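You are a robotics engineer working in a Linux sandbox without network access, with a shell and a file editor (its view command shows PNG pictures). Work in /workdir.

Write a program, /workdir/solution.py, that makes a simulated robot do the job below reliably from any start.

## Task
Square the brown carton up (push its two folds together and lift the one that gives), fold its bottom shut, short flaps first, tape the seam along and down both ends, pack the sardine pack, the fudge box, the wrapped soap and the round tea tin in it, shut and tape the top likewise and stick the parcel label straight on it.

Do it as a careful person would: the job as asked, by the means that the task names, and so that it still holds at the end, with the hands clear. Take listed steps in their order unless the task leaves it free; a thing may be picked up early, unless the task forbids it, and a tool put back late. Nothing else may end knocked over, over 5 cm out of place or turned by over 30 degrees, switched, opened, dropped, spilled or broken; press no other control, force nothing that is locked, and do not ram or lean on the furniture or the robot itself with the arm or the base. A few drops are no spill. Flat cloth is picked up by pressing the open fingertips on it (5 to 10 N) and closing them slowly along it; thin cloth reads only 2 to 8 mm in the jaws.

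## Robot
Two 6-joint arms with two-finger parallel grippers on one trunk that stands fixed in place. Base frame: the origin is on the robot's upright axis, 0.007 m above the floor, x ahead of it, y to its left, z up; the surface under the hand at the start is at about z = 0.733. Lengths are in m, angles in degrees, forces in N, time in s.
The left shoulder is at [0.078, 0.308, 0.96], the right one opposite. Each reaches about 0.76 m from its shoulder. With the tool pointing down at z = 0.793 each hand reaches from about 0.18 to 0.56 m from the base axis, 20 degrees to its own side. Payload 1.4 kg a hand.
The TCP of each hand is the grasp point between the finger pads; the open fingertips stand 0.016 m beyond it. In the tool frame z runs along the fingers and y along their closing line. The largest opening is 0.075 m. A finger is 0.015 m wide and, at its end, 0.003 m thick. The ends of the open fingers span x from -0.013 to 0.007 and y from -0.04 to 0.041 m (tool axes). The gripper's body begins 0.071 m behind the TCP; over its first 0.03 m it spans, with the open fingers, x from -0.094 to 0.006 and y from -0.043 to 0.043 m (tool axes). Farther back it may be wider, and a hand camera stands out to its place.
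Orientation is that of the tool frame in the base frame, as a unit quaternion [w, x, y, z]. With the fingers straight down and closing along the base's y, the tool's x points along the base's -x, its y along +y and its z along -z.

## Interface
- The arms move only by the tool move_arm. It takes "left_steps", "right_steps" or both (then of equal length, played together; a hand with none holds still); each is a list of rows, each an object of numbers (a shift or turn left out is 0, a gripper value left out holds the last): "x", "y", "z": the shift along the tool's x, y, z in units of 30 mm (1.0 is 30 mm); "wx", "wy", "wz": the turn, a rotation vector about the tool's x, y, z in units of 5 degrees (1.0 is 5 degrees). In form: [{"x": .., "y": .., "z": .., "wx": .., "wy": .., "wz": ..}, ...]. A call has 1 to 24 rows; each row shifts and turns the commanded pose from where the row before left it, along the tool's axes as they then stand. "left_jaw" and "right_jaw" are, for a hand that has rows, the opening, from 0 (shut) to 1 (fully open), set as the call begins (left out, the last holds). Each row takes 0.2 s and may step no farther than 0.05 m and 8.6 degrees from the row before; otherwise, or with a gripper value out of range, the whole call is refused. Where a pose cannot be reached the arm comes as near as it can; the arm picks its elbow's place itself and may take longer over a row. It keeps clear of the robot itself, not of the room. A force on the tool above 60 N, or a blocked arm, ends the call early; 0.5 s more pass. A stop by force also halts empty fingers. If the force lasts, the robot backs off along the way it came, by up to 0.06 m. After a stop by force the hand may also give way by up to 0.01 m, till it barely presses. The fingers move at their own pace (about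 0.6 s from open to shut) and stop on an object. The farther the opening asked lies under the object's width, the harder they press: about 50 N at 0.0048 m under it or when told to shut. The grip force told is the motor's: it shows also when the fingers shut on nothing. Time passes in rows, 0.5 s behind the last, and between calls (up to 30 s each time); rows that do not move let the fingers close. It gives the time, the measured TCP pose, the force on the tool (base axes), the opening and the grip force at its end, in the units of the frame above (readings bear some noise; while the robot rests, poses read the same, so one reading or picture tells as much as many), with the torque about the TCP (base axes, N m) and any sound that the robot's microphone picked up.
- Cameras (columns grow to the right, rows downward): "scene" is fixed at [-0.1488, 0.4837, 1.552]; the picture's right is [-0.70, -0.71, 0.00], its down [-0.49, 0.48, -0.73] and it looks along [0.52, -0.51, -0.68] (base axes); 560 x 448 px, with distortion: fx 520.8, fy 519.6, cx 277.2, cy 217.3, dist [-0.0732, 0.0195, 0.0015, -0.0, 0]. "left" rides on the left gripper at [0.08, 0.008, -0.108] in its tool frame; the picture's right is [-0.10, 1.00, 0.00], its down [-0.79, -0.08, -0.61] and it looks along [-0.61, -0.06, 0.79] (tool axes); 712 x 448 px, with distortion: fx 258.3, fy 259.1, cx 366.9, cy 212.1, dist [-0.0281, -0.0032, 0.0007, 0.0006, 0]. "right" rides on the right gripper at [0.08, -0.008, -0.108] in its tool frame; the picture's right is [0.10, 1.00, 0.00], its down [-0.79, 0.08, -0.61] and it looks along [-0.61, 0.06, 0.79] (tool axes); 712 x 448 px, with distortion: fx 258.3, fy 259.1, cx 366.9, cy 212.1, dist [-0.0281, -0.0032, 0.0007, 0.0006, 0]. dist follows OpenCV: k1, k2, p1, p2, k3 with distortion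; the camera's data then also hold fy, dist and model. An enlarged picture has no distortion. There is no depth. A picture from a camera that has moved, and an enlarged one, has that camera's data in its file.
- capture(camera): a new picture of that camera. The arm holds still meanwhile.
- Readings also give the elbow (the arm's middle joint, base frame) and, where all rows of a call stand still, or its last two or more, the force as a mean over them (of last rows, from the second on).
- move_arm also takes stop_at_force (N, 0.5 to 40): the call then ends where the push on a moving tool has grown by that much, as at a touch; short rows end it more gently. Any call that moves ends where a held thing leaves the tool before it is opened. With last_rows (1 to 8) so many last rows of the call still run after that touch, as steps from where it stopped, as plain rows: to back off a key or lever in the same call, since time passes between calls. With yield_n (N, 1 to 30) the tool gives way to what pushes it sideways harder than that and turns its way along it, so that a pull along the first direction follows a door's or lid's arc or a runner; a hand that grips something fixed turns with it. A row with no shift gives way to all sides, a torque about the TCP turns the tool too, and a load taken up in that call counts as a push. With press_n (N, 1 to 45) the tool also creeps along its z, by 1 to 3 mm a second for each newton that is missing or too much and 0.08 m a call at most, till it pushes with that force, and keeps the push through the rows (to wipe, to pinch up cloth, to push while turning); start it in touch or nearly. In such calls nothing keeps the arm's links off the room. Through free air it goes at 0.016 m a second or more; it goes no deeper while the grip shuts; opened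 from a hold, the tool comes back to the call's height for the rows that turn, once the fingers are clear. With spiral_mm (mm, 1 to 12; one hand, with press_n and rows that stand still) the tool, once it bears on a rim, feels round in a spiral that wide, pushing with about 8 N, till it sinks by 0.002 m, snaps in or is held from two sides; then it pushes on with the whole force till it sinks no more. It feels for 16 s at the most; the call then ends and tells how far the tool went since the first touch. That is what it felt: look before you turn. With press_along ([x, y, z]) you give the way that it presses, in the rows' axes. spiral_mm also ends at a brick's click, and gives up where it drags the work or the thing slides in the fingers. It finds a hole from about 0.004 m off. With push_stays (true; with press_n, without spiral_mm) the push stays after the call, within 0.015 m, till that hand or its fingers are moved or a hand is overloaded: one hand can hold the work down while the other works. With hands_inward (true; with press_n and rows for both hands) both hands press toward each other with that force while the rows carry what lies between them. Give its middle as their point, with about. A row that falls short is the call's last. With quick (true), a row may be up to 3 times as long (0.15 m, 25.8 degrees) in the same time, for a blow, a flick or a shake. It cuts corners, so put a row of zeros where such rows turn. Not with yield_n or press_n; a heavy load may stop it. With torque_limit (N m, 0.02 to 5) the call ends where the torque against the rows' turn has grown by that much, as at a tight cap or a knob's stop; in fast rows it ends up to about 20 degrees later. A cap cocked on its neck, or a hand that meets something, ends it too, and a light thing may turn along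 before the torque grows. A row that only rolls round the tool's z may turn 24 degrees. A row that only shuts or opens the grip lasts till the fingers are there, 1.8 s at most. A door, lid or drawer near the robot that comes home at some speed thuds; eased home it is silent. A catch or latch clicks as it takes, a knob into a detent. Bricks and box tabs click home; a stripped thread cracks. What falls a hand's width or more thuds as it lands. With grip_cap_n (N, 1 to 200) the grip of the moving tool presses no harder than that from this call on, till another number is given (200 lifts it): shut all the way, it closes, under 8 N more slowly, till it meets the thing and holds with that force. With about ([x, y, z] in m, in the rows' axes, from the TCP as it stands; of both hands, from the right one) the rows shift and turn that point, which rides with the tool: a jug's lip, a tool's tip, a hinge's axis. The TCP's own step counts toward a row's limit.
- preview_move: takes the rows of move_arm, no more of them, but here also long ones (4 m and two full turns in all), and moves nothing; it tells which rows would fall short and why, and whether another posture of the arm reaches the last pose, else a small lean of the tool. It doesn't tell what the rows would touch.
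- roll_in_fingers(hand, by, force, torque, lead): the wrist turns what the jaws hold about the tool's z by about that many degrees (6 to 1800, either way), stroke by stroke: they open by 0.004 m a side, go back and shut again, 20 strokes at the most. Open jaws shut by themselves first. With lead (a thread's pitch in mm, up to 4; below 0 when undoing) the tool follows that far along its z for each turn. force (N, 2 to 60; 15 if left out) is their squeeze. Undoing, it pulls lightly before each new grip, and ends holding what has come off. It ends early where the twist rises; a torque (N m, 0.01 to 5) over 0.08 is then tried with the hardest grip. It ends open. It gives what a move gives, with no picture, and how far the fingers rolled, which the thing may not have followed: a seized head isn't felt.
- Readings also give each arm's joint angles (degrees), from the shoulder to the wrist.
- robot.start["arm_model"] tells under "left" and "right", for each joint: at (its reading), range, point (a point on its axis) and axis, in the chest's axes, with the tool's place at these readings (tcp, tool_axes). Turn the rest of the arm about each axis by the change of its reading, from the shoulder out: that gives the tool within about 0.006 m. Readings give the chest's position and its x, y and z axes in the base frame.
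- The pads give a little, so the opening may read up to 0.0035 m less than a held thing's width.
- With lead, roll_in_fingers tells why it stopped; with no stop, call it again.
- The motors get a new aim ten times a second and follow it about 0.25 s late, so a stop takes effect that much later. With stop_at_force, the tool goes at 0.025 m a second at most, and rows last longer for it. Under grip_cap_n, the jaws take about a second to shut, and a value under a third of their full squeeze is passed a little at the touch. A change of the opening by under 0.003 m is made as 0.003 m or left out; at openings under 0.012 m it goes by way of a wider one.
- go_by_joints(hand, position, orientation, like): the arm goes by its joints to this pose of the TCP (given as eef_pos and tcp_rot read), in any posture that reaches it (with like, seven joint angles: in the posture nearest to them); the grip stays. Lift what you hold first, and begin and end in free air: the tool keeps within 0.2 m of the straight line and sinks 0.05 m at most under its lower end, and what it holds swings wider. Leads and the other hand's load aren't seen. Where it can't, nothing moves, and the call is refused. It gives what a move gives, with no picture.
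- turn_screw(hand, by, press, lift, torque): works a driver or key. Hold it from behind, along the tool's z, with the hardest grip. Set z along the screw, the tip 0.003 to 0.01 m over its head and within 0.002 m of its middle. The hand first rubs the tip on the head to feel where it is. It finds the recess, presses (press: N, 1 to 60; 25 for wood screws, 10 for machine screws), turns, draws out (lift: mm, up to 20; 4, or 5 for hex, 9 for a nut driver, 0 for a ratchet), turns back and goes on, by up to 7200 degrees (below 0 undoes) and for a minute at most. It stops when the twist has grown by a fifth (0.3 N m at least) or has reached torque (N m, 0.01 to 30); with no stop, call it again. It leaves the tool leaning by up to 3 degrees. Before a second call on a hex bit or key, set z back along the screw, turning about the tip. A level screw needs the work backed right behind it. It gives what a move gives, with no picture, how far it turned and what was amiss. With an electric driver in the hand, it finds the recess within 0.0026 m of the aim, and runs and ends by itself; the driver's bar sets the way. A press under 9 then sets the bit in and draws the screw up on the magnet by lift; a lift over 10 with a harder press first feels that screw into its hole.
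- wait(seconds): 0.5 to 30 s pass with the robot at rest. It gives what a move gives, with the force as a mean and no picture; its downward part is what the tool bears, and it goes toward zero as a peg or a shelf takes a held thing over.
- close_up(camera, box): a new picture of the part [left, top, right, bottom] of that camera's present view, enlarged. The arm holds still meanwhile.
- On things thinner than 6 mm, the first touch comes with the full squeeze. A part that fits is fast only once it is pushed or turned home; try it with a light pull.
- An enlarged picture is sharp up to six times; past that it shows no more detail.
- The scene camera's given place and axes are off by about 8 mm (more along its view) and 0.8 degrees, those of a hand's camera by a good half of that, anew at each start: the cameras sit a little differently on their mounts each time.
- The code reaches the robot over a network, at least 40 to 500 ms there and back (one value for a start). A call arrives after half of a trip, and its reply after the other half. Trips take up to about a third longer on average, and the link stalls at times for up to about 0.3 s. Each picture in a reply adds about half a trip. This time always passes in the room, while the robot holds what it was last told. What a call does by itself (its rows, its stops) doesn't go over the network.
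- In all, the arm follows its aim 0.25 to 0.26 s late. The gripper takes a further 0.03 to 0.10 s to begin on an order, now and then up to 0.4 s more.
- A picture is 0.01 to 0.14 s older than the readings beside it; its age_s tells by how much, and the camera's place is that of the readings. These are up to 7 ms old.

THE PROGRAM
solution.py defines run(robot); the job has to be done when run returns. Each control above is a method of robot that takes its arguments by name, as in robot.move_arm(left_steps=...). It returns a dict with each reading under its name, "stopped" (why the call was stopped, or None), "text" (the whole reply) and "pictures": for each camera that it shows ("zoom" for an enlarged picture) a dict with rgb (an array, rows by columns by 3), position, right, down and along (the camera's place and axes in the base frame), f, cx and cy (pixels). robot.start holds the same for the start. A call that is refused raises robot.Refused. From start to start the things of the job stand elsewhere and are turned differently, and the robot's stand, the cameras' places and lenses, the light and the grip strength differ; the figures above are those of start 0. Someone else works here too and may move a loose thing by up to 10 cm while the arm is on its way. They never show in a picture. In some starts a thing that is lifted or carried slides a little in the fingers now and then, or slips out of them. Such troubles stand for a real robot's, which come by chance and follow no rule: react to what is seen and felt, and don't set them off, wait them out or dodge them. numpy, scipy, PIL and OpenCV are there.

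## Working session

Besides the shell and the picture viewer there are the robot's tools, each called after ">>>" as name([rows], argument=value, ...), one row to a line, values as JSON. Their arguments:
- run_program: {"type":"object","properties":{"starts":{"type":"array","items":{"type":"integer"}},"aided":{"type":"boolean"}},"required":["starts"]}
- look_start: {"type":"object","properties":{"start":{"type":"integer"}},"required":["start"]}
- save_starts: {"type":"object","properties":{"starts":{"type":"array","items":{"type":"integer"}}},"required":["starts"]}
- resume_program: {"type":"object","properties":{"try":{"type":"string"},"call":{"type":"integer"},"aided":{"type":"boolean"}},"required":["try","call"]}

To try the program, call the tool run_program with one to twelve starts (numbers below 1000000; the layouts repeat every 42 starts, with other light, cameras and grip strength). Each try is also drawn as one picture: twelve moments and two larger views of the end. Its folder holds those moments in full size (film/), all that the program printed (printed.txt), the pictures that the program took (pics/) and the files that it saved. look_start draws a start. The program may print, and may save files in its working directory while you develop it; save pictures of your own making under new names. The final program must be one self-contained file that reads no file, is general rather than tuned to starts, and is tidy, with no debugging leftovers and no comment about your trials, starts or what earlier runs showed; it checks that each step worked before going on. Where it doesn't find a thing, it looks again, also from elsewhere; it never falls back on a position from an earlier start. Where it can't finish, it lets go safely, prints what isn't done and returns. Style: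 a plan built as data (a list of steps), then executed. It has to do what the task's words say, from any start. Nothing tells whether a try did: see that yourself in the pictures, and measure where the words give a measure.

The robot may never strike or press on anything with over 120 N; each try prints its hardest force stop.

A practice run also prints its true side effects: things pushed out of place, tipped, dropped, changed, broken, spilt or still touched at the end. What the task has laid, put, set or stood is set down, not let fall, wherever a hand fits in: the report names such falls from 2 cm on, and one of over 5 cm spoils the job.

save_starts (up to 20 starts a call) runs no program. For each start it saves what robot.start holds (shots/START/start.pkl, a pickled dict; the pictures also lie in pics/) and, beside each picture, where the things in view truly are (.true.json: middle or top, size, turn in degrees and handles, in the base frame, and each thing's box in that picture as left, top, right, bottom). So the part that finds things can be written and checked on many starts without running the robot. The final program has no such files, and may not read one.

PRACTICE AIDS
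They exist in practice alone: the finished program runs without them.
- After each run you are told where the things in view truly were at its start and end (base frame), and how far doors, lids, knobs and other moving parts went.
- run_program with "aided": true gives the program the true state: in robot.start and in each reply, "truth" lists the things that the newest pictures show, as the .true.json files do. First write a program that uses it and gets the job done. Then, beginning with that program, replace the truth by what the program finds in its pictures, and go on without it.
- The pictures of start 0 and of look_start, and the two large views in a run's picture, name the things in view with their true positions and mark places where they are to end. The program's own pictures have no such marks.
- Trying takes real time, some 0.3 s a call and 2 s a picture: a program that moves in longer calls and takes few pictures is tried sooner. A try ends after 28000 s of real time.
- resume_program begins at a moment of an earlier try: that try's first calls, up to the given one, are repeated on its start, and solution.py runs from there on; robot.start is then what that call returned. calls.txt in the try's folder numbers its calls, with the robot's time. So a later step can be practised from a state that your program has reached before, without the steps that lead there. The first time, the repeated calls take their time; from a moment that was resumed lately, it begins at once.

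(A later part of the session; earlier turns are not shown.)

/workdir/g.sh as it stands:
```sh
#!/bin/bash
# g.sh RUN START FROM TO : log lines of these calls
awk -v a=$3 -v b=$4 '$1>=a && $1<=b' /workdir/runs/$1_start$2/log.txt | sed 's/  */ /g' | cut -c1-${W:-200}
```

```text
truly, at the start (base frame, m): sardine pack middle [0.428, 0.185, 0.752], turned 80.0 degrees; brown carton inside top [0.457, -0.176, 0.828], turned -110.0 degrees; fudge box middle [0.329, 0.064, 0.757], turned -62.0 degrees; wrapped soap middle [0.54, 0.133, 0.754], turned -97.0 degrees; round tea tin middle [0.453, 0.032, 0.757], turned -163.0 degrees; parcel label middle [0.617, 0.043, 0.814], turned -90.0 degrees; brown carton front bottom flap middle [0.411, -0.159, 0.741], turned to 0.0 degrees (shut 90.0, open 0.0); brown carton left bottom flap middle [0.427, -0.128, 0.748], turned to 0.0 degrees (shut 90.0, open 0.0); brown carton back bottom flap middle [0.354, -0.319, 0.751], turned to 0.0 degrees (shut 90.0, open 0.0); brown carton left wall middle [0.511, -0.158, 0.748], turned to 2.0 degrees (shut 90.0, open 0.0); brown carton back wall middle [0.442, -0.351, 0.751], turned to 178.0 degrees (shut 90.0, open 0.0); brown carton right bottom flap middle [0.345, -0.354, 0.744], turned to -0.0 degrees (shut 90.0, open 0.0); brown carton right wall middle [0.43, -0.384, 0.744], turned to 2.0 degrees (shut 90.0, open 0.0); brown carton left top flap middle [0.596, -0.189, 0.748], turned to 0.0 degrees (shut 90.0, open 0.0); brown carton front top flap middle [0.588, -0.223, 0.741], turned to 0.0 degrees (shut 90.0, open 0.0); brown carton back top flap middle [0.53, -0.383, 0.751], turned to 0.0 degrees (shut 90.0, open 0.0)
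truly, at the end (base frame, m): brown carton middle [0.474, -0.146, 0.791], turned -50.0 degrees; parcel label middle [0.41, -0.201, 0.844], turned -140.0 degrees; brown carton back top flap middle [0.374, -0.23, 0.842], turned to 90.2 degrees (shut 90.0, open 0.0); brown carton back wall middle [0.341, -0.258, 0.791], turned to 90.0 degrees (shut 90.0, open 0.0); brown carton right top flap middle [0.458, -0.262, 0.838], turned to 90.0 degrees (shut 90.0, open 0.0); brown carton left top flap middle [0.356, -0.142, 0.838], turned to 90.0 degrees (shut 90.0, open 0.0); brown carton left wall middle [0.329, -0.109, 0.791], turned to 90.0 degrees (shut 90.0, open 0.0); brown carton right wall middle [0.485, -0.295, 0.791], turned to 90.0 degrees (shut 90.0, open 0.0); brown carton back bottom flap middle [0.374, -0.23, 0.741], turned to 90.0 degrees (shut 90.0, open 0.0); brown carton front top flap middle [0.441, -0.174, 0.842], turned to 90.2 degrees (shut 90.0, open 0.0); blue tape gun middle [0.434, -0.582, 0.768], turned -21.0 degrees; label feeder middle [0.643, 0.043, 0.777], turned -90.0 degrees
truly, parts that move: brown carton front bottom flap turns from 90 (shut) to 0 (open) degrees: 0 at the start, -3.9 to 90.3 on the way, 90 at the end; brown carton left bottom flap turns from 90 (shut) to 0 (open) degrees: 0 at the start, -1.3 to 135.5 on the way, 89.7 at the end; brown carton back bottom flap turns from 90 (shut) to 0 (open) degrees: 0 at the start, -18.5 to 90.3 on the way, 90 at the end; brown carton left wall turns from 90 (shut) to 0 (open) degrees: 2 at the start, 2 to 135 on the way, 90 at the end; brown carton back wall turns from 90 (shut) to 0 (open) degrees: 178 at the start, 45 to 178 on the way, 90 at the end; brown carton right bottom flap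 turns from 90 (shut) to 0 (open) degrees: -0 at the start, -0.1 to 137.2 on the way, 89.7 at the end; brown carton right wall turns from 90 (shut) to 0 (open) degrees: 2 at the start, 2 to 135 on the way, 90 at the end; brown carton left top flap turns from 90 (shut) to 0 (open) degrees: 0 at the start, -3.1 to 115.6 on the way, 90 at the end
Could not pack the fudge box: the fudge box did not get down to its place.

start 226: the program ran to its end; ended at 2246 s after 1594 calls; force stops 0; side effects: none; picture: runs/133_start226/film.png
truly, at the start (base frame, m): brown carton middle [0.51, -0.19, 0.737], turned -122.0 degrees; sardine pack middle [0.457, 0.212, 0.749], turned 99.0 degrees; brown carton inside top [0.472, -0.166, 0.823], turned -122.0 degrees; fudge box middle [0.393, 0.086, 0.754], turned 1.0 degrees; wrapped soap middle [0.565, 0.269, 0.749], turned -67.0 degrees; round tea tin middle [0.524, 0.028, 0.754], turned 166.0 degrees; parcel label middle [0.653, 0.109, 0.81], turned -82.0 degrees; brown carton front bottom flap middle [0.43, -0.14, 0.737], turned to 0.0 degrees (shut 90.0, open 0.0); brown carton left bottom flap middle [0.451, -0.113, 0.744], turned to 0.0 degrees (shut 90.0, open 0.0); brown carton back bottom flap middle [0.341, -0.285, 0.746], turned to 0.0 degrees (shut 90.0, open 0.0); brown carton right bottom flap middle [0.325, -0.317, 0.74], turned to -0.0 degrees (shut 90.0, open 0.0); brown carton left wall middle [0.528, -0.16, 0.744], turned to 2.0 degrees (shut 90.0, open 0.0); brown carton back wall middle [0.42, -0.334, 0.746], turned to 178.0 degrees (shut 90.0, open 0.0); brown carton right wall middle [0.402, -0.364, 0.74], turned to 2.0 degrees (shut 90.0, open 0.0); label feeder middle [0.679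, 0.113, 0.772], turned -82.0 degrees; brown carton left top flap middle [0.605, -0.207, 0.744], turned to 0.0 degrees (shut 90.0, open 0.0)
truly, at the end (base frame, m): brown carton middle [0.486, -0.145, 0.787], turned -50.0 degrees; parcel label middle [0.425, -0.197, 0.84], turned -139.0 degrees; brown carton back top flap middle [0.388, -0.231, 0.838], turned to 90.1 degrees (shut 90.0, open 0.0); brown carton back wall middle [0.355, -0.259, 0.787], turned to 91.0 degrees (shut 90.0, open 0.0); brown carton right top flap middle [0.47, -0.263, 0.834], turned to 90.0 degrees (shut 90.0, open 0.0); brown carton left top flap middle [0.37, -0.141, 0.834], turned to 90.0 degrees (shut 90.0, open 0.0); brown carton left wall middle [0.342, -0.109, 0.787], turned to 89.0 degrees (shut 90.0, open 0.0); brown carton right wall middle [0.499, -0.295, 0.787], turned to 89.0 degrees (shut 90.0, open 0.0); brown carton back bottom flap middle [0.388, -0.231, 0.737], turned to 90.0 degrees (shut 90.0, open 0.0); brown carton front top flap middle [0.453, -0.173, 0.838], turned to 90.2 degrees (shut 90.0, open 0.0); blue tape gun middle [0.435, -0.639, 0.764], turned -8.0 degrees; label feeder middle [0.679, 0.113, 0.772], turned -82.0 degrees
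truly, parts that move: brown carton front bottom flap turns from 90 (shut) to 0 (open) degrees: 0 at the start, -3.6 to 90.3 on the way, 90 at the end; brown carton left bottom flap turns from 90 (shut) to 0 (open) degrees: 0 at the start, 0 to 138.6 on the way, 89.7 at the end; brown carton back bottom flap turns from 90 (shut) to 0 (open) degrees: 0 at the start, -7.6 to 90.3 on the way, 90 at the end; brown carton right bottom flap turns from 90 (shut) to 0 (open) degrees: -0 at the start, -1.6 to 131.7 on the way, 89.7 at the end; brown carton left wall turns from 90 (shut) to 0 (open) degrees: 2 at the start, 2 to 135 on the way, 89 at the end; brown carton back wall turns from 90 (shut) to 0 (open) degrees: 178 at the start, 45 to 178 on the way, 91 at the end; brown carton right wall turns from 90 (shut) to 0 (open) degrees: 2 at the start, 2 to 135 on the way, 89 at the end; brown carton left top flap turns from 90 (shut) to 0 (open) degrees: 0 at the start, -1.5 to 112.6 on the way, 90 at the end
Could not pack the wrapped soap: the wrapped soap did not get down to its place.

start 230: the program ran to its end; ended at 2143 s after 1530 calls; force stops 0; side effects: gift tea was dropped, not set down; round tea tin was let fall 8 cm into its place; picture: runs/133_start230/film.png
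truly, at the start (base frame, m): brown carton middle [0.3, -0.118, 0.746], turned -62.0 degrees; sardine pack middle [0.304, 0.342, 0.759], turned -164.0 degrees; brown carton inside top [0.261, -0.138, 0.833], turned -62.0 degrees; fudge box middle [0.319, 0.164, 0.762], turned 0.0 degrees; wrapped soap middle [0.194, 0.198, 0.758], turned -138.0 degrees; round tea tin middle [0.293, 0.08, 0.764], turned 16.0 degrees; parcel label middle [0.424, 0.205, 0.82], turned -87.0 degrees; brown carton left wall middle [0.284, -0.086, 0.753], turned to 2.0 degrees (shut 90.0, open 0.0); brown carton left top flap middle [0.364, -0.045, 0.753], turned to 0.0 degrees (shut 90.0, open 0.0); brown carton front top flap middle [0.383, -0.074, 0.746], turned to 0.0 degrees (shut 90.0, open 0.0); brown carton left bottom flap middle [0.204, -0.128, 0.753], turned to 0.0 degrees (shut 90.0, open 0.0); label feeder middle [0.45, 0.206, 0.782], turned -87.0 degrees; brown carton front bottom flap middle [0.217, -0.161, 0.746], turned to 0.0 degrees (shut 90.0, open 0.0); brown carton back wall middle [0.379, -0.268, 0.756], turned to 178.0 degrees (shut 90.0, open 0.0); brown carton back top flap middle [0.462, -0.224, 0.756], turned to 0.0 degrees (shut 90.0, open 0.0); brown carton back bottom flap middle [0.296, -0.312, 0.756], turned to 0.0 degrees (shut 90.0, open 0.0)
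truly, at the end (base frame, m): brown carton middle [0.484, -0.146, 0.797], turned -54.0 degrees; parcel label middle [0.412, -0.195, 0.849], turned -144.0 degrees; brown carton back top flap middle [0.378, -0.223, 0.847], turned to 90.1 degrees (shut 90.0, open 0.0); brown carton back wall middle [0.343, -0.248, 0.797], turned to 90.1 degrees (shut 90.0, open 0.0); brown carton right top flap middle [0.46, -0.261, 0.844], turned to 89.9 degrees (shut 90.0, open 0.0); brown carton left top flap middle [0.367, -0.133, 0.844], turned to 89.9 degrees (shut 90.0, open 0.0); brown carton left wall middle [0.342, -0.098, 0.797], turned to 89.9 degrees (shut 90.0, open 0.0); brown carton right wall middle [0.485, -0.296, 0.797], turned to 89.9 degrees (shut 90.0, open 0.0); blue tape gun middle [0.427, -0.503, 0.773], turned 26.0 degrees; label feeder middle [0.45, 0.206, 0.782], turned -87.0 degrees; brown carton front top flap middle [0.449, -0.172, 0.847], turned to 90.2 degrees (shut 90.0, open 0.0)
truly, parts that move: brown carton left wall turns from 90 (shut) to 0 (open) degrees: 2 at the start, 2 to 135 on the way, 89.9 at the end; brown carton left top flap turns from 90 (shut) to 0 (open) degrees: 0 at the start, -2.6 to 117.2 on the way, 89.9 at the end; brown carton front top flap turns from 90 (shut) to 0 (open) degrees: 0 at the start, -0.7 to 90.3 on the way, 90.2 at the end; brown carton left bottom flap turns from 90 (shut) to 0 (open) degrees: 0 at the start, -0.1 to 136.4 on the way, 89.7 at the end; brown carton front bottom flap turns from 90 (shut) to 0 (open) degrees: 0 at the start, -3.2 to 90.3 on the way, 90 at the end; brown carton back wall turns from 90 (shut) to 0 (open) degrees: 178 at the start, 45 to 178 on the way, 90.1 at the end; brown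 carton back top flap turns from 90 (shut) to 0 (open) degrees: 0 at the start, -30.2 to 90.3 on the way, 90.1 at the end; brown carton back bottom flap turns from 90 (shut) to 0 (open) degrees: 0 at the start, -17.2 to 90.3 on the way, 90 at the end

start 232: the program ran to its end; ended at 1879 s after 1298 calls; force stops 0; side effects: none; picture: runs/133_start232/film.png
truly, at the start (base frame, m): brown carton middle [0.385, -0.159, 0.747], turned -93.0 degrees; sardine pack middle [0.343, 0.199, 0.76], turned 28.0 degrees; brown carton inside top [0.341, -0.157, 0.834], turned -93.0 degrees; fudge box middle [0.315, 0.049, 0.764], turned 40.0 degrees; wrapped soap middle [0.509, 0.211, 0.759], turned 98.0 degrees; round tea tin middle [0.458, 0.062, 0.764], turned 16.0 degrees; parcel label middle [0.608, 0.048, 0.821], turned -83.0 degrees; brown carton left wall middle [0.387, -0.124, 0.754], turned to 2.0 degrees (shut 90.0, open 0.0); brown carton front bottom flap middle [0.292, -0.155, 0.747], turned to 0.0 degrees (shut 90.0, open 0.0); brown carton left bottom flap middle [0.297, -0.12, 0.754], turned to 0.0 degrees (shut 90.0, open 0.0); brown carton back wall middle [0.377, -0.329, 0.757], turned to 178.0 degrees (shut 90.0, open 0.0); brown carton back bottom flap middle [0.283, -0.324, 0.757], turned to 0.0 degrees (shut 90.0, open 0.0); brown carton left top flap middle [0.477, -0.129, 0.754], turned to 0.0 degrees (shut 90.0, open 0.0); brown carton front top flap middle [0.479, -0.164, 0.747], turned to 0.0 degrees (shut 90.0, open 0.0); brown carton right wall middle [0.375, -0.364, 0.75], turned to 2.0 degrees (shut 90.0, open 0.0); brown carton right bottom flap middle [0.285, -0.36, 0.75], turned to -0.0 degrees (shut 90.0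, open 0.0)
truly, at the end (base frame, m): brown carton middle [0.48, -0.153, 0.798], turned -53.0 degrees; parcel label middle [0.411, -0.204, 0.85], turned -142.0 degrees; brown carton back top flap middle [0.377, -0.232, 0.848], turned to 90.2 degrees (shut 90.0, open 0.0); brown carton back wall middle [0.342, -0.258, 0.798], turned to 90.1 degrees (shut 90.0, open 0.0); brown carton right top flap middle [0.459, -0.268, 0.845], turned to 89.9 degrees (shut 90.0, open 0.0); brown carton left top flap middle [0.364, -0.143, 0.845], turned to 89.9 degrees (shut 90.0, open 0.0); brown carton left wall middle [0.337, -0.109, 0.798], turned to 89.9 degrees (shut 90.0, open 0.0); brown carton front top flap middle [0.446, -0.179, 0.848], turned to 90.2 degrees (shut 90.0, open 0.0); brown carton right wall middle [0.485, -0.303, 0.798], turned to 89.9 degrees (shut 90.0, open 0.0); brown carton back bottom flap middle [0.377, -0.232, 0.747], turned to 90.0 degrees (shut 90.0, open 0.0); blue tape gun middle [0.439, -0.547, 0.774], turned 23.0 degrees; label feeder middle [0.633, 0.051, 0.783], turned -83.0 degrees
truly, parts that move: brown carton left wall turns from 90 (shut) to 0 (open) degrees: 2 at the start, 2 to 135 on the way, 89.9 at the end; brown carton front bottom flap turns from 90 (shut) to 0 (open) degrees: 0 at the start, -3.8 to 90.3 on the way, 90 at the end; brown carton left bottom flap turns from 90 (shut) to 0 (open) degrees: 0 at the start, -0.7 to 137.3 on the way, 89.7 at the end; brown carton back wall turns from 90 (shut) to 0 (open) degrees: 178 at the start, 45 to 178 on the way, 90.1 at the end; brown carton back bottom flap turns from 90 (shut) to 0 (open) degrees: 0 at the start, -17.2 to 90.3 on the way, 90 at the end; brown carton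 left top flap turns from 90 (shut) to 0 (open) degrees: 0 at the start, -0.6 to 120.2 on the way, 89.9 at the end; brown carton front top flap turns from 90 (shut) to 0 (open) degrees: 0 at the start, -0.3 to 90.3 on the way, 90.2 at the end; brown carton right wall turns from 90 (shut) to 0 (open) degrees: 2 at the start, 2 to 135 on the way, 89.9 at the end

start 234: the program ran to its end; ended at 2091 s after 1395 calls; force stops 0; side effects: none; picture: runs/133_start234/film.png
truly, at the start (base frame, m): brown carton middle [0.293, -0.375, 0.737], turned -125.0 degrees; sardine pack middle [0.378, 0.081, 0.748], turned 76.0 degrees; brown carton inside top [0.257, -0.35, 0.824], turned -125.0 degrees; fudge box middle [0.251, -0.143, 0.752], turned -20.0 degrees; wrapped soap middle [0.444, -0.119, 0.748], turned -28.0 degrees; round tea tin middle [0.348, -0.191, 0.756], turned -135.0 degrees; parcel label middle [0.517, -0.227, 0.81], turned -134.0 degrees; brown carton left bottom flap middle [0.239, -0.295, 0.744], turned to 0.0 degrees (shut 90.0, open 0.0); brown carton front bottom flap middle [0.216, -0.322, 0.737], turned to 0.0 degrees (shut 90.0, open 0.0); brown carton left wall middle [0.313, -0.346, 0.744], turned to 2.0 degrees (shut 90.0, open 0.0); brown carton left top flap middle [0.387, -0.398, 0.744], turned to 0.0 degrees (shut 90.0, open 0.0); brown carton back bottom flap middle [0.12, -0.462, 0.747], turned to 0.0 degrees (shut 90.0, open 0.0); brown carton front top flap middle [0.371, -0.429, 0.737], turned to 0.0 degrees (shut 90.0, open 0.0); brown carton back wall middle [0.197, -0.515, 0.747], turned to 178.0 degrees (shut 90.0, open 0.0); brown carton right bottom flap middle [0.103, -0.493, 0.74], turned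 to -0.0 degrees (shut 90.0, open 0.0); brown carton right wall middle [0.177, -0.544, 0.74], turned to 2.0 degrees (shut 90.0, open 0.0)
truly, at the end (base frame, m): brown carton middle [0.419, -0.208, 0.788], turned -59.0 degrees; sardine pack middle [0.405, -0.272, 0.756], turned -56.0 degrees; fudge box middle [0.361, -0.183, 0.77], turned 123.0 degrees; round tea tin middle [0.319, -0.235, 0.762], turned -67.0 degrees; parcel label middle [0.517, -0.227, 0.81], turned -134.0 degrees; brown carton back top flap middle [0.272, -0.297, 0.882], turned to 1.4 degrees (shut 90.0, open 0.0); brown carton left top flap middle [0.303, -0.183, 0.851], turned to 67.8 degrees (shut 90.0, open 0.0); brown carton front top flap middle [0.419, -0.208, 0.882], turned to -0.0 degrees (shut 90.0, open 0.0); brown carton back wall middle [0.271, -0.298, 0.788], turned to 90.2 degrees (shut 90.0, open 0.0); brown carton left wall middle [0.282, -0.149, 0.788], turned to 89.8 degrees (shut 90.0, open 0.0); brown carton right top flap middle [0.387, -0.323, 0.851], turned to 67.5 degrees (shut 90.0, open 0.0); brown carton left bottom flap middle [0.304, -0.186, 0.741], turned to 89.7 degrees (shut 90.0, open 0.0); brown carton back bottom flap middle [0.308, -0.276, 0.737], turned to 90.0 degrees (shut 90.0, open 0.0); brown carton right wall middle [0.408, -0.357, 0.788], turned to 89.8 degrees (shut 90.0, open 0.0); brown carton front bottom flap middle [0.382, -0.23, 0.737], turned to 90.0 degrees (shut 90.0, open 0.0); label feeder middle [0.536, -0.245, 0.773], turned -134.0 degrees
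truly, parts that move: brown carton left bottom flap turns from 90 (shut) to 0 (open) degrees: 0 at the start, 0 to 134.8 on the way, 89.7 at the end; brown carton front bottom flap turns from 90 (shut) to 0 (open) degrees: 0 at the start, -3.6 to 90.3 on the way, 90 at the end; brown carton left wall turns from 90 (shut) to 0 (open) degrees: 2 at the start, 2 to 135 on the way, 89.8 at the end; brown carton left top flap turns from 90 (shut) to 0 (open) degrees: 0 at the start, -1.1 to 116.6 on the way, 67.8 at the end; brown carton back bottom flap turns from 90 (shut) to 0 (open) degrees: 0 at the start, -8.4 to 90.3 on the way, 90 at the end; brown carton front top flap turns from 90 (shut) to 0 (open) degrees: 0 at the start, -0.7 to 1.3 on the way, -0 at the end; brown carton back wall turns from 90 (shut) to 0 (open) degrees: 178 at the start, 45 to 178 on the way, 90.2 at the end; brown carton right bottom flap turns from 90 (shut) to 0 (open) degrees: -0 at the start, -0 to 133.9 on the way, 89.7 at the end
Could not square the carton: the carton did not stay square.
Could not turn the carton over: the carton did not land on its bottom.
Could not fold the long top flaps: the left hand lacks reach or room.
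Could not fold the long top flaps: the left hand lacks reach or room.
Could not fold the long top flaps: the left hand lacks reach or room.
Could not fold the long top flaps: the left hand lacks reach or room.
Could not fold the long top flaps: the left hand lacks reach or room.
Could not fold the long top flaps: the left hand lacks reach or room.

start 241: the program ran to its end; ended at 2085 s after 1303 calls; force stops 0; side effects: none; picture: runs/133_start241/film.png
truly, at the start (base frame, m): brown carton middle [0.356, -0.159, 0.743], turned -94.0 degrees; sardine pack middle [0.328, 0.238, 0.754], turned -105.0 degrees; brown carton inside top [0.311, -0.156, 0.83], turned -94.0 degrees; fudge box middle [0.273, 0.076, 0.76], turned 132.0 degrees; wrapped soap middle [0.404, 0.054, 0.755], turned 60.0 degrees; round tea tin middle [0.499, 0.024, 0.762], turned 49.0 degrees; parcel label middle [0.52, 0.142, 0.817], turned -91.0 degrees; brown carton left bottom flap middle [0.268, -0.118, 0.75], turned to 0.0 degrees (shut 90.0, open 0.0); brown carton front bottom flap middle [0.262, -0.153, 0.743], turned to 0.0 degrees (shut 90.0, open 0.0); brown carton left wall middle [0.358, -0.124, 0.75], turned to 2.0 degrees (shut 90.0, open 0.0); label feeder middle [0.546, 0.141, 0.779], turned -91.0 degrees; brown carton left top flap middle [0.448, -0.129, 0.75], turned to 0.0 degrees (shut 90.0, open 0.0); brown carton front top flap middle [0.449, -0.164, 0.743], turned to 0.0 degrees (shut 90.0, open 0.0); brown carton back bottom flap middle [0.252, -0.322, 0.753], turned to 0.0 degrees (shut 90.0, open 0.0); brown carton back wall middle [0.345, -0.328, 0.753], turned to 178.0 degrees (shut 90.0, open 0.0); brown carton right bottom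 flap middle [0.253, -0.358, 0.746], turned to -0.0 degrees (shut 90.0, open 0.0)
truly, at the end (base frame, m): brown carton middle [0.481, -0.148, 0.794], turned -51.0 degrees; parcel label middle [0.416, -0.199, 0.846], turned -141.0 degrees; brown carton back top flap middle [0.379, -0.23, 0.844], turned to 90.2 degrees (shut 90.0, open 0.0); brown carton back wall middle [0.345, -0.257, 0.794], turned to 90.1 degrees (shut 90.0, open 0.0); brown carton right top flap middle [0.462, -0.264, 0.841], turned to 89.9 degrees (shut 90.0, open 0.0); brown carton left top flap middle [0.364, -0.141, 0.841], turned to 89.9 degrees (shut 90.0, open 0.0); brown carton left wall middle [0.337, -0.108, 0.794], turned to 89.9 degrees (shut 90.0, open 0.0); brown carton right wall middle [0.489, -0.298, 0.794], turned to 89.9 degrees (shut 90.0, open 0.0); brown carton back bottom flap middle [0.379, -0.23, 0.743], turned to 90.0 degrees (shut 90.0, open 0.0); brown carton front top flap middle [0.447, -0.175, 0.844], turned to 90.2 degrees (shut 90.0, open 0.0); blue tape gun middle [0.428, -0.543, 0.77], turned 17.0 degrees; label feeder middle [0.546, 0.141, 0.779], turned -91.0 degrees
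truly, parts that move: brown carton left bottom flap turns from 90 (shut) to 0 (open) degrees: 0 at the start, -0.8 to 135.7 on the way, 89.7 at the end; brown carton front bottom flap turns from 90 (shut) to 0 (open) degrees: 0 at the start, -3.6 to 90.3 on the way, 90 at the end; brown carton left wall turns from 90 (shut) to 0 (open) degrees: 2 at the start, 2 to 135 on the way, 89.9 at the end; brown carton left top flap turns from 90 (shut) to 0 (open) degrees: 0 at the start, -1.3 to 124 on the way, 89.9 at the end; brown carton front top flap turns from 90 (shut) to 0 (open) degrees: 0 at the start, -0.1 to 90.3 on the way, 90.2 at the end; brown carton back bottom flap turns from 90 (shut) to 0 (open) degrees: 0 at the start, -17.2 to 90.3 on the way, 90 at the end; brown carton back wall turns from 90 (shut) to 0 (open) degrees: 178 at the start, 45 to 178 on the way, 90.1 at the end; brown carton right bottom flap turns from 90 (shut) to 0 (open) degrees: -0 at the start, -1.1 to 129.6 on the way, 89.7 at the end
```

```bash
cd /workdir; grep -n "STEP\|FAIL\|AND" runs/133_start212/log.txt | cut -c1-200; N=$(grep "STEP 3" runs/133_start212/log.txt | head -1 | cut -d' ' -f1); F=$(grep FAILED runs/133_start212/log.txt | sed -n 2p | cut -d' ' -f1); W=230 ./g.sh 133 212 $N $F | tail -42
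```

```text
11:44 STEP 1 calibrate | sim 74 wall 179 cpu 28
13:47 STEP 2 clear_fold | sim 74 wall 196 cpu 29
96:212 STEP 3 lay_handy | sim 353 wall 476 cpu 79
126:300 FAILED open_up the left hand was held up (open_up:387 stand:377 take_through:335 move:182 play:169)
130:319 STEP 2 clear_fold | sim 510 wall 726 cpu 109
132:322 STEP 3 lay_handy | sim 510 wall 732 cpu 110
144:355 FAILED open_up the left hand lacks reach or room (open_up:387 stand:371 pinch:321 come_to:182)
148:373 STEP 2 clear_fold | sim 599 wall 819 cpu 120
150:376 STEP 3 lay_handy | sim 599 wall 823 cpu 121
153:383 FAILED open_up the left hand lacks reach or room (open_up:387 stand:376 pinch:321 come_to:182)
156:401 STEP 2 clear_fold | sim 633 wall 870 cpu 131
158:404 STEP 3 lay_handy | sim 633 wall 878 cpu 132
170:438 FAILED open_up the left hand lacks reach or room (open_up:387 stand:371 pinch:321 come_to:182)
173:456 STEP 2 clear_fold | sim 700 wall 960 cpu 142
175:459 STEP 3 lay_handy | sim 700 wall 965 cpu 143
190:493 FAILED open_up the left hand lacks reach or room (open_up:387 stand:371 pinch:321 come_to:182)
195:511 STEP 2 clear_fold | sim 764 wall 1050 cpu 153
197:514 STEP 3 lay_handy | sim 764 wall 1054 cpu 154
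200:521 FAILED open_up the left hand lacks reach or room (open_up:387 stand:376 pinch:321 come_to:182)
238 (4 16.5 399 (([117 -17 5] [-1 -14 -2]) ([-273 30 69] [1 12 -2]))) TRUE [343 -157 88] yaw 84 roll 90 pitch 0 c 24 top [0 0 -0 0] bot [0 0 -0 0]
239 (5 12 387 (([119 -17 5] [-1 -9 -2]) ([-256 29 102] [1 7 -2]))) TRUE [343 -157 88] yaw 84 roll 90 pitch 0 c 36 top [0 0 -0 0] bot [0 0 -0 0]
240 (6 8 362 (([120 -18 3] [0 -4 -2]) ([-219 25 139] [-0 3 -2]))) TRUE [343 -158 89] yaw 84 roll 90 pitch 0 c 56 top [0 0 -0 0] bot [0 0 -0 0]
241 (7 5 339 (([122 -19 3] [0 -2 -3]) ([-182 22 159] [-0 2 -3]))) TRUE [343 -159 89] yaw 84 roll 90 pitch 0 c 70 top [0 0 -0 0] bot [0 0 -0 0]
242 (8 1.97 295 (([123 -20 3] [1 -1 -2]) ([-144 23 140] [0 0 0]))) TRUE [342 -159 89] yaw 84 roll 90 pitch 1 c 83 top [0 0 -0 0] bot [0 0 -0 0]
243 (9 1.5 269 (([123 -20 3] [1 -1 -2]) ([-114 22 137] [-0 0 1]))) TRUE [341 -160 89] yaw 83 roll 90 pitch 1 c 95 top [0 0 -0 0] bot [0 0 -0 0]
252 seen carton 0.84/0.84 359 [343 -160 90] yaw 85 roll 90 pitch 0 c 38 top [-1 -0 7 -2] bot [0 -1 0 -3] ERR [-2 -2 2] -0 [-0 -1 -0 7 -2 0 -1 0 -3]
252 astride ((l 0.3) (r 0.1))
258 seen carton 0.79/0.79 197 [343 -159 90] yaw 85 roll 90 pitch 0 c 37 top [-1 0 5 -2] bot [1 -0 -0 -2] ERR [-2 -1 2] -0.1 [-1 -1 0 5 -2 0 -0 -0 -2]
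260 table felt (([5 -5 2] [1 -1 -4]))
266 (75 (([4 -11 1] [1 -7 -6]) ([2 -1 2] [0 1 -2]))) TRUE [343 -149 89] yaw 86 roll 90 pitch 0 c 72 top [0 0 0 0] bot [0 0 -0 0]
268 (90 (([4 -12 1] [1 -6 -6]) ([3 -0 3] [-0 -1 0]))) TRUE [344 -149 89] yaw 86 roll 90 pitch 0 c 87 top [0 0 0 0] bot [0 0 -0 0]
270 (103 (([4 -12 1] [1 -6 -6]) ([3 -0 1] [1 -0 -1]))) TRUE [344 -150 89] yaw 86 roll 90 pitch 1 c 101 top [0 0 0 0] bot [0 0 -0 0]
273 (95 (([5 -12 1] [1 -6 -7]) ([-1 2 4] [-1 0 -2]))) TRUE [346 -150 88] yaw 87 roll 90 pitch 0 c 94 top [0 0 0 0] bot [0 0 -0 1]
274 (held (([5 -12 2] [1 -6 -7]) ([-0 3 4] [-0 1 -4]))) TRUE [345 -150 88] yaw 86 roll 90 pitch 0 c 94 top [0 0 0 0] bot [0 0 -0 1]
279 seen carton 0.79/0.79 290 [344 -151 89] yaw 87 roll 90 pitch 0 c 94 top [-0 -1 -0 -1] bot [3 -0 0 -0] ERR [-1 -1 0] 0.3 [1 -0 -1 -0 -1 3 -0 0 -1]
279 stand ((l 2.3)) [360 -157] 118
286 seen carton 0.84/0.84 240 [344 -151 88] yaw 87 roll 90 pitch 0 c 94 top [1 -1 -0 -1] bot [1 1 1 1] ERR [-1 -1 0] 0.2 [0 1 -1 -0 -1 1 1 1 -0]
293 ([400 -99 142] 75.5 ((2 [1 1 -2]))) TRUE [408 -88 142] yaw 87 roll 112 pitch 2 c 72 top [0 0 0 1] bot [1 -3 -0 1]
295 ([392 -113 219] 70.3 ((2 [-4 1 -12]))) TRUE [407 -98 212] yaw 101 roll 129 pitch 0 c 70 top [0 0 0 1] bot [1 -5 -0 1]
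297 ([378 -134 218] 65.2 ((2 [-1 2 -5]))) TRUE [381 -132 198] yaw 110 roll 151 pitch 2 c 69 top [0 0 0 1] bot [1 -6 -0 1]
299 ([360 -157 186] 60 ((2 [-8 2 -32]))) TRUE [384 -170 178] yaw 118 roll 161 pitch 2 c 68 top [0 -3 0 1] bot [1 -16 -0 1]
300 lag [-4 22 -67] [2 -0 -5]
300 FAILED open_up the left hand was held up (open_up:387 stand:377 take_through:335 move:182 play:169)
303 at failure TRUE [388 -180 161] yaw 118 roll 155 pitch -1 c 65 top [0 -12 0 2] bot [1 -23 -0 1]
316 seen carton 0.79/0.79 364 [307 -288 89] yaw 117 roll 90 pitch 1 c 41 top [-0 -1 1 -0] bot [2 -8 1 5] ERR [-1 -2 1] -0.1 [1 -1 -0 1 -1 1 0 1 4]
319 seen fudge box 0.82/0.82 106 [271 66 15] -152 ERR [-1 3 -3] 2.8 [-0.05]
319 STEP 2 clear_fold | sim 510 wall 726 cpu 109
322 opening spot [0.43 -0.24 80] False
322 STEP 3 lay_handy | sim 510 wall 732 cpu 110
328 seen carton 0.80/0.80 421 [307 -288 88] yaw 117 roll 90 pitch 1 c 41 top [-1 -1 3 2] bot [1 -9 2 3] ERR [-1 -2 -0] -0.1 [1 -1 -1 3 2 0 -0 2 2]
328 astride ((l 1.9) (r 1.1))
335 seen carton 0.82/0.82 209 [304 -288 88] yaw 117 roll 90 pitch 0 c 40 top [-1 -2 3 4] bot [-1 -10 2 3] ERR [-4 -2 0] 0.1 [-0 -1 -2 3 3 -2 -1 2 2]
337 table felt (([3 -6 -0] [1 -3 -6]))
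342 (75 (([6 -12 1] [2 -8 -7]) ([-2 4 6] [-1 0 1]))) TRUE [318 -267 88] yaw 112 roll 90 pitch 0 c 70 top [0 -0 -0 1] bot [5 -9 -0 1]
344 (90 (([6 -12 1] [2 -7 -7]) ([-6 8 4] [-1 1 -1]))) TRUE [321 -267 88] yaw 112 roll 90 pitch 0 c 81 top [0 -0 -0 1] bot [7 -9 -0 1]
346 (103 (([6 -12 1] [2 -7 -7]) ([-8 8 -2] [-1 2 -4]))) TRUE [324 -266 88] yaw 111 roll 90 pitch 0 c 92 top [0 -0 -0 1] bot [8 -9 -0 0]
349 (95 (([6 -12 1] [2 -7 -8]) ([-5 7 3] [-1 2 -4]))) TRUE [326 -264 89] yaw 111 roll 90 pitch 0 c 85 top [0 -0 -0 1] bot [2 -9 -0 0]
350 (held (([6 -12 1] [2 -7 -8]) ([-6 5 2] [-1 1 -3]))) TRUE [326 -264 89] yaw 111 roll 90 pitch 0 c 85 top [0 -0 -0 1] bot [2 -9 -0 0]
355 seen carton 0.77/0.77 262 [319 -253 88] yaw 111 roll 90 pitch 0 c 80 top [1 -1 3 3] bot [4 -10 -1 3] ERR [-2 -2 -2] -0.1 [-0 0 -0 4 2 -3 -1 -0 3]
355 stand ((left 33.1 margin 23 lack [2.8 2.2 0.4 0.4 0.4 0.4 0.4 0] q [-94 49 -5 -29 42 48])) [360 -157] 118
355 FAILED open_up the left hand lacks reach or room (open_up:387 stand:371 pinch:321 come_to:182)
```

```bash
cd /workdir; sed -n 1,62p p/former.py; sed -n '/def break_open/,/def pinch_for/p' p/former.py; sed -n '/def stand_plan/,$p' p/former.py
```

```text
from mover import *

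# ---------------------------------------------------------------- forming the carton

# The corners of the shut fingers' tip, and the ways in which the fingers' edges run from them.
TIP_CORNERS, FINGER_EDGES = grid((0.0075, -0.0075), (-0.003, 0.003), [0]), grid((0, -1), (-0.29, 0.29), [-1])
PINCH, LOOSE, ASTRIDE, CARTON_WEIGHT = 0.05, 0.018, 0.046, 1.4

# Where a leaning hand's body would come down on the edge of the flap between its fingers.
HEEL = np.array([-0.094, 0, -0.071])

# The corner's angle in the flat carton, when the newly opened one is let go, and from where it springs back to square.
FLAT, SPRUNG, OVERBENT = 2, 60, 135.5

# Where both arms reach all round the flat carton, and how far from there they still do: x, y and the heading of its length.
OPENING_SPOT, OPENING_SLACK = np.array([0.43, -0.24, 80]), np.array([0.07, 0.12, 16])

# The flat carton's half sizes, and its middle in its level frame.
SLAB, SLAB_MIDDLE = np.array([0.206, 0.1355, 0.004]), pose(-0.085 * X)

# The same for the standing carton, whose best heading depends on the work.
WORK_SPOT, SQUARING, FOLDING, TAPING = np.array([0.41, -0.2]), 112, 116, 128


def sheared(carton, corner, share=0.5):
    """The carton with another corner angle; it stays in place this share of the way from its front wall to its back wall."""
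    other = bent(carton, {"corner": corner})
    shift = carton_plates(carton)["back"].pose[:3, 3] - carton_plates(other)["back"].pose[:3, 3]
    return other._replace(pose=pose(share * shift) @ other.pose)


def tipped(carton):
    """The lying carton, with its bottom end raised."""
    edge = apply(carton.pose, [0, -(WIDTH + CARD) / 2, HEIGHT / 2 + FLAP])
    return carton._replace(pose=pose(edge, rot(carton.pose[:3, 0], 25)) @ pose(-edge) @ carton.pose)


def astride(corner):
    """The opening of jaws astride a fold with this angle."""
    return ASTRIDE * np.interp(corner, (55, 90, 105), (0.62, 1, 1.2))


def overhung(slabs):
    """What it costs that the flat carton, with its middle at these poses, would catch under the robot's trunk as it opens."""
    rim = grid(np.linspace(-1, 1, 21), (-1, 1), [0], [0]) * [*SLAB, 0]
    near = distance(carry(slabs, rim) * [1, 1, 0] + TRUNK[0].pose[:3, 3], TRUNK[0]).min(-1)
    return np.maximum(0, 0.03 - near) / 0.008


def slant(turns, outward):
    """By how many degrees the shut fingers' foremost edge leans outward from upright."""
    edges = turns @ FINGER_EDGES.T
    return np.degrees(np.arctan2(outward @ edges, Z @ edges)).min(-1)


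def tip_on(point, turns, *normals):
    """Tool poses whose shut fingertips touch, at the point, the faces with these normals."""
    return tip_at(point + sum((np.abs(n @ turns) @ [0.008, 0.003, 0])[..., None] * n for n in normals), turns)


class Former(Mover):
    """Opens the flat carton, stands it up and squares it."""
    def break_open(self, carton, attempt):
        """Push the carton's folds together, lift the right one till the creases yield, and let it sink back as far as it will."""
        angles = (FLAT, 12, 25, 40, 60, 75, 88, 100)
        choices = self.fold_pushes(carton, angles)
        log("   folds", why(*choices))  #D
        self.come_to(choices, most=2 * FAIR)
        self.check_still(carton, 0.006)
        ways, span = self.seat_tips(choices)

        def goals(n):
            return {side: way[n] for side, way in ways.items()}

        most = 17 + 3 * (attempt % 4)
        forces = np.interp(angles, (FLAT, 12, 25, 40, 75, 90), (0.7 * most, most, 0.5 * most + 8, 0.5 * most + 3.5, 5, 1.5))
        self.push_folds(goals(2), span, 0.3 * most, 20, GENTLY, 3)
        for n, force in enumerate(forces, 2):
            corner = angles[n - 2]
            self.push_folds(goals(n), span, force, max(0.82 * corner, corner - 5), 0.07 if n > 2 else GENTLY, 3 * (n == 2))
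            apart = np.linalg.norm(self.point("left") - self.point("right")) + 0.0007 * np.linalg.norm(self.effort("right")) - 0.008
            peek("truth", (n, force, mm(apart), [(mm(apply(inv(ground(carton.pose, self.table)), self.point(k))), self.effort(k).round()) for k in SIDES]))  #D
            if apart > 0.406 if corner > 35 else apart < abs(0.24 + 0.17 * np.exp(1j * math.radians(corner))) - 0.014:
                break
        else:
            self.wait(8)
        self.push_folds(goals(n), span, 1.5, corner, rest=2)
        away = pose([0.03 * Z - 0.02 * span, 0.09 * Z - 0.03 * span]) @ ways["right"][2]
        self.move({"right": np.r_[pose(-0.02 * Z) @ ways["right"][n:3:-1], away]}, 0.07)
        self.leave_fold(span)
        self.step_back("right")
        if angle(self.watch(*[bent(carton, {"corner": a}) for a in (25, 42, 4)]), "corner") < 14:
            raise Failed("the carton did not open")

    def raise_walls(self, carton):
        """Lift the fold that has given till the walls stand upright, if the hands can get at it. The right hand stays on it, and holds the carton down."""
        corner = angle(carton, "corner")
        angles = [corner] + [a for a in (40, 58, 75, 90) if a > corner + 5] + [103, 95]
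        left = self.fold_push("left", carton, (corner, 95))
        right = self.straddle(carton, angles, self.arms["left"].inverse(left.poses[2])[0])
        log("   astride", why(left, right))  #D
        if max(left.cost, right.cost) > 2 * FAIR:
            return False
        self.come_to([left, right], (0, ASTRIDE))
        self.check_still(carton, 0.008)
        span, anchor = ground(carton.pose, 0)[:3, 0], pose(0.001 * Z) @ self.feel_table([left])["left"][2]
        self.creep({"left": anchor, "right": right.poses[1]}, 0.004, 2, 3, {"left": [X, Y]}, speed=0.04)
        for corner, goal in zip(angles, right.poses[1:]):
            self.push_folds({"left": anchor, "right": goal}, span, 2.5 + 1.5 * (corner == 95), min(corner, 85), jaws={"right": astride(corner)})
            self.shoot("scene") if corner > 70 else None  #D
            peek("truth", (corner, [(mm(self.lag(k)), self.effort(k).round()) for k in SIDES])) if corner > 70 else None  #D
            if corner > 100:
                self.wait(5)
        self.push_folds({"left": anchor, "right": goal}, span, np.clip(8.5 + self.effort("right")[2], 4, 8), 85, rest=2)
        peek("truth", ("held", [(mm(self.lag(k)), self.effort(k).round()) for k in SIDES]))  #D
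        self.leave_fold(span)
        self.step_back("left")
        if not 70 < angle(self.watch(*[bent(self.carton, {"corner": a}) for a in (94, 60, 30)], free=["left"]), "corner") < 115:
            raise Failed("the walls did not stay upright")
        return True

    def pinch_for(self, side, hinge, cartons, others=(), alone=False, slip_out=False):
    def stand_plan(self, carton, holder=None, attempt=0, but=(), most=60):
        """How a hand can take the open carton by a bottom flap and stand it where there is room: its states, and the hand's way.

        If the right arm holds it at first, with the joints given, that falls to the left hand."""
        corner = angle(carton, "corner")
        first, slack = (tipped(carton), min(corner, SPRUNG)) if lying(carton) else (resting(carton, self.table + 0.03), corner)
        standing = resting(carton._replace(pose=ground(carton.pose, 0) @ turn(X, 180)), self.table)
        places, cost = self.work_spots([sheared(standing, slack, 1)], FOLDING, 0.04, range(58, 150, 15), but)
        sides, others = (SIDES, ()) if holder is None else (["left"], [holder] * 2)

        def plan(n):
            way = [resting(carton._replace(pose=P), self.table + 0.05) for P in blend(first.pose, places[n] @ standing.pose, np.array([0.3, 0.65, 1]))]
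            way = [sheared(c, slack + share * (corner - slack), 1) for c, share in zip([first, *way], (0.45, 0.3, 0.15, 0))]
            cartons = [carton, *way, resting(way[-1], self.table)]
            choice = cheapest(self.pinch_for(side, (wall, "bottom"), cartons, others, True) for side in sides for wall in LONG[:2 - lying(carton)])
            return choice.cost + sum(self.crowding(pose()[None], shape("carton", c), self.solids("carton", *but), 0.02, 1)[0] for c in way[1:3]), (cartons, choice)

        return cheapest_of(cost + np.random.default_rng(attempt).uniform(0, 0.7, len(cost)), plan, most)[1]

    def stand(self, carton, attempt, held=False):
        """Stand the carton on its top flaps where there is room. If it is held, the right hand lets go once the left one has it."""
        cartons, choice = self.stand_plan(carton, self.joints("right") if held else None, attempt)
        log("   stand", why(choice), mm(cartons[-1].pose[:2, 3]), heading(cartons[-1].pose[:3, 0]))  #D
        if held:
            self.pinch(carton, [choice])
            self.ease("right")
            self.move({"right": pose(0.04 * Z - 0.04 * carton.pose[:3, 0]) @ self.hand("right")}, jaws={"right": ASTRIDE + 0.012})
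        self.make_way(choice, [solid for c in cartons for solid in shape("carton", c)])
        if not held:
            self.pinch(carton, [choice])
        self.take_through(cartons, [choice], range(1, 6))
        self.let_go([choice])
        return self.watch(*[sheared(self.carton, angle(self.carton, "corner") + more, 1) for more in (0, -10, 25)])

    def open_up(self, attempt):
        """Open the flat carton, and stand it up."""
        if lying(self.watch()):
            if angle(self.carton, "corner") < 14:
                self.break_open(self.carton, attempt)
            held = abs(self.carton.pose[2, 0]) < 0.07 and attempt % 3 < 2 and self.raise_walls(self.carton)
            self.stand(self.carton, attempt, held)

    def shear_to(self, corner, carton, holds):
        """Work the hands, which hold walls of the carton in this state, till it shows that corner. Gives the corner that it shows."""
        aim, planned = angle(carton, "corner"), carton_plates(carton)
        for left in range(4)[::-1]:
            seen = angle(self.watch(carton, free=()), "corner")
            if abs(seen - corner) < 1 or not left:
                return seen
            aim += np.clip(corner - seen, -6, 6)
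            wanted = carton_plates(sheared(carton, aim))
            self.move({side: wanted[wall].pose @ inv(planned[wall].pose) @ hand for side, wall, hand in holds}, GENTLY)

    def square_plan(self, carton, attempt):
        """How both hands can lean the walls over and set the carton down square where there is room: its states, the walls that they hold, and their ways."""
        states = [sheared(carton, a) for a in (90, OVERBENT + 2, 92)]
        places, cost = self.work_spots(states[:2], SQUARING)

        def plan(n):
            cartons = [carton, carton] + [c._replace(pose=places[n] @ c.pose) for c in states + states[:1]]
            cartons[1:-1], found = [resting(c, self.table + 0.015) for c in cartons[1:-1]], []
            for first in LONG:
                left = self.pinch_for("left", (first, "bottom"), cartons)
                for second in sorted(set(WALLS) - {first}) if left.cost < DOABLE else ["left"]:
                    right = self.pinch_for("right", (second, "bottom"), cartons, self.arms["left"].inverse(left.poses)[0])
                    found.append((left.cost + right.cost + 1.5 * (second in SHORT), (cartons, (first, second), [left, right])))
            return cheapest(found)

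        return cheapest_of(cost + np.random.default_rng(attempt).uniform(0, 0.5, len(cost)), plan, 4)[1]

    def square(self, attempt):
        """With a flap in each hand, lean the walls the other way till the creases yield, and set the carton down square."""
        carton = self.watch()
        cost = self.work_spots([carton])[1]
        if abs(angle(carton, "corner") - 90) < 2 and cost[0] < cost.min() + 2:
            return
        cartons, walls, choices = self.square_plan(carton, attempt)
        if max(c.cost for c in choices) > 2 * FAIR:
            carton = self.stand(carton, attempt)
            cartons, walls, choices = self.square_plan(carton, attempt)
        log("   true", walls, why(*choices), mm(cartons[-1].pose[:2, 3]), heading(cartons[-1].pose[:3, 0]))  #D
        self.pinch(carton, choices)
        self.take_through(cartons, choices, (1, 2, 3))
        self.shear_to(OVERBENT, cartons[3], [(c.side, wall, c.poses[4]) for c, wall in zip(choices, walls)])
        self.wait(30)
        self.take_through(cartons, choices, (4, 5))
        self.shear_to(92, cartons[5], [(c.side, wall, c.poses[6]) for c, wall in zip(choices, walls)])
        self.let_go(choices)
        if abs(angle(self.watch(), "corner") - 90.5) > 3 + 0.7 * attempt:
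            raise Failed("the carton did not stay square")
```

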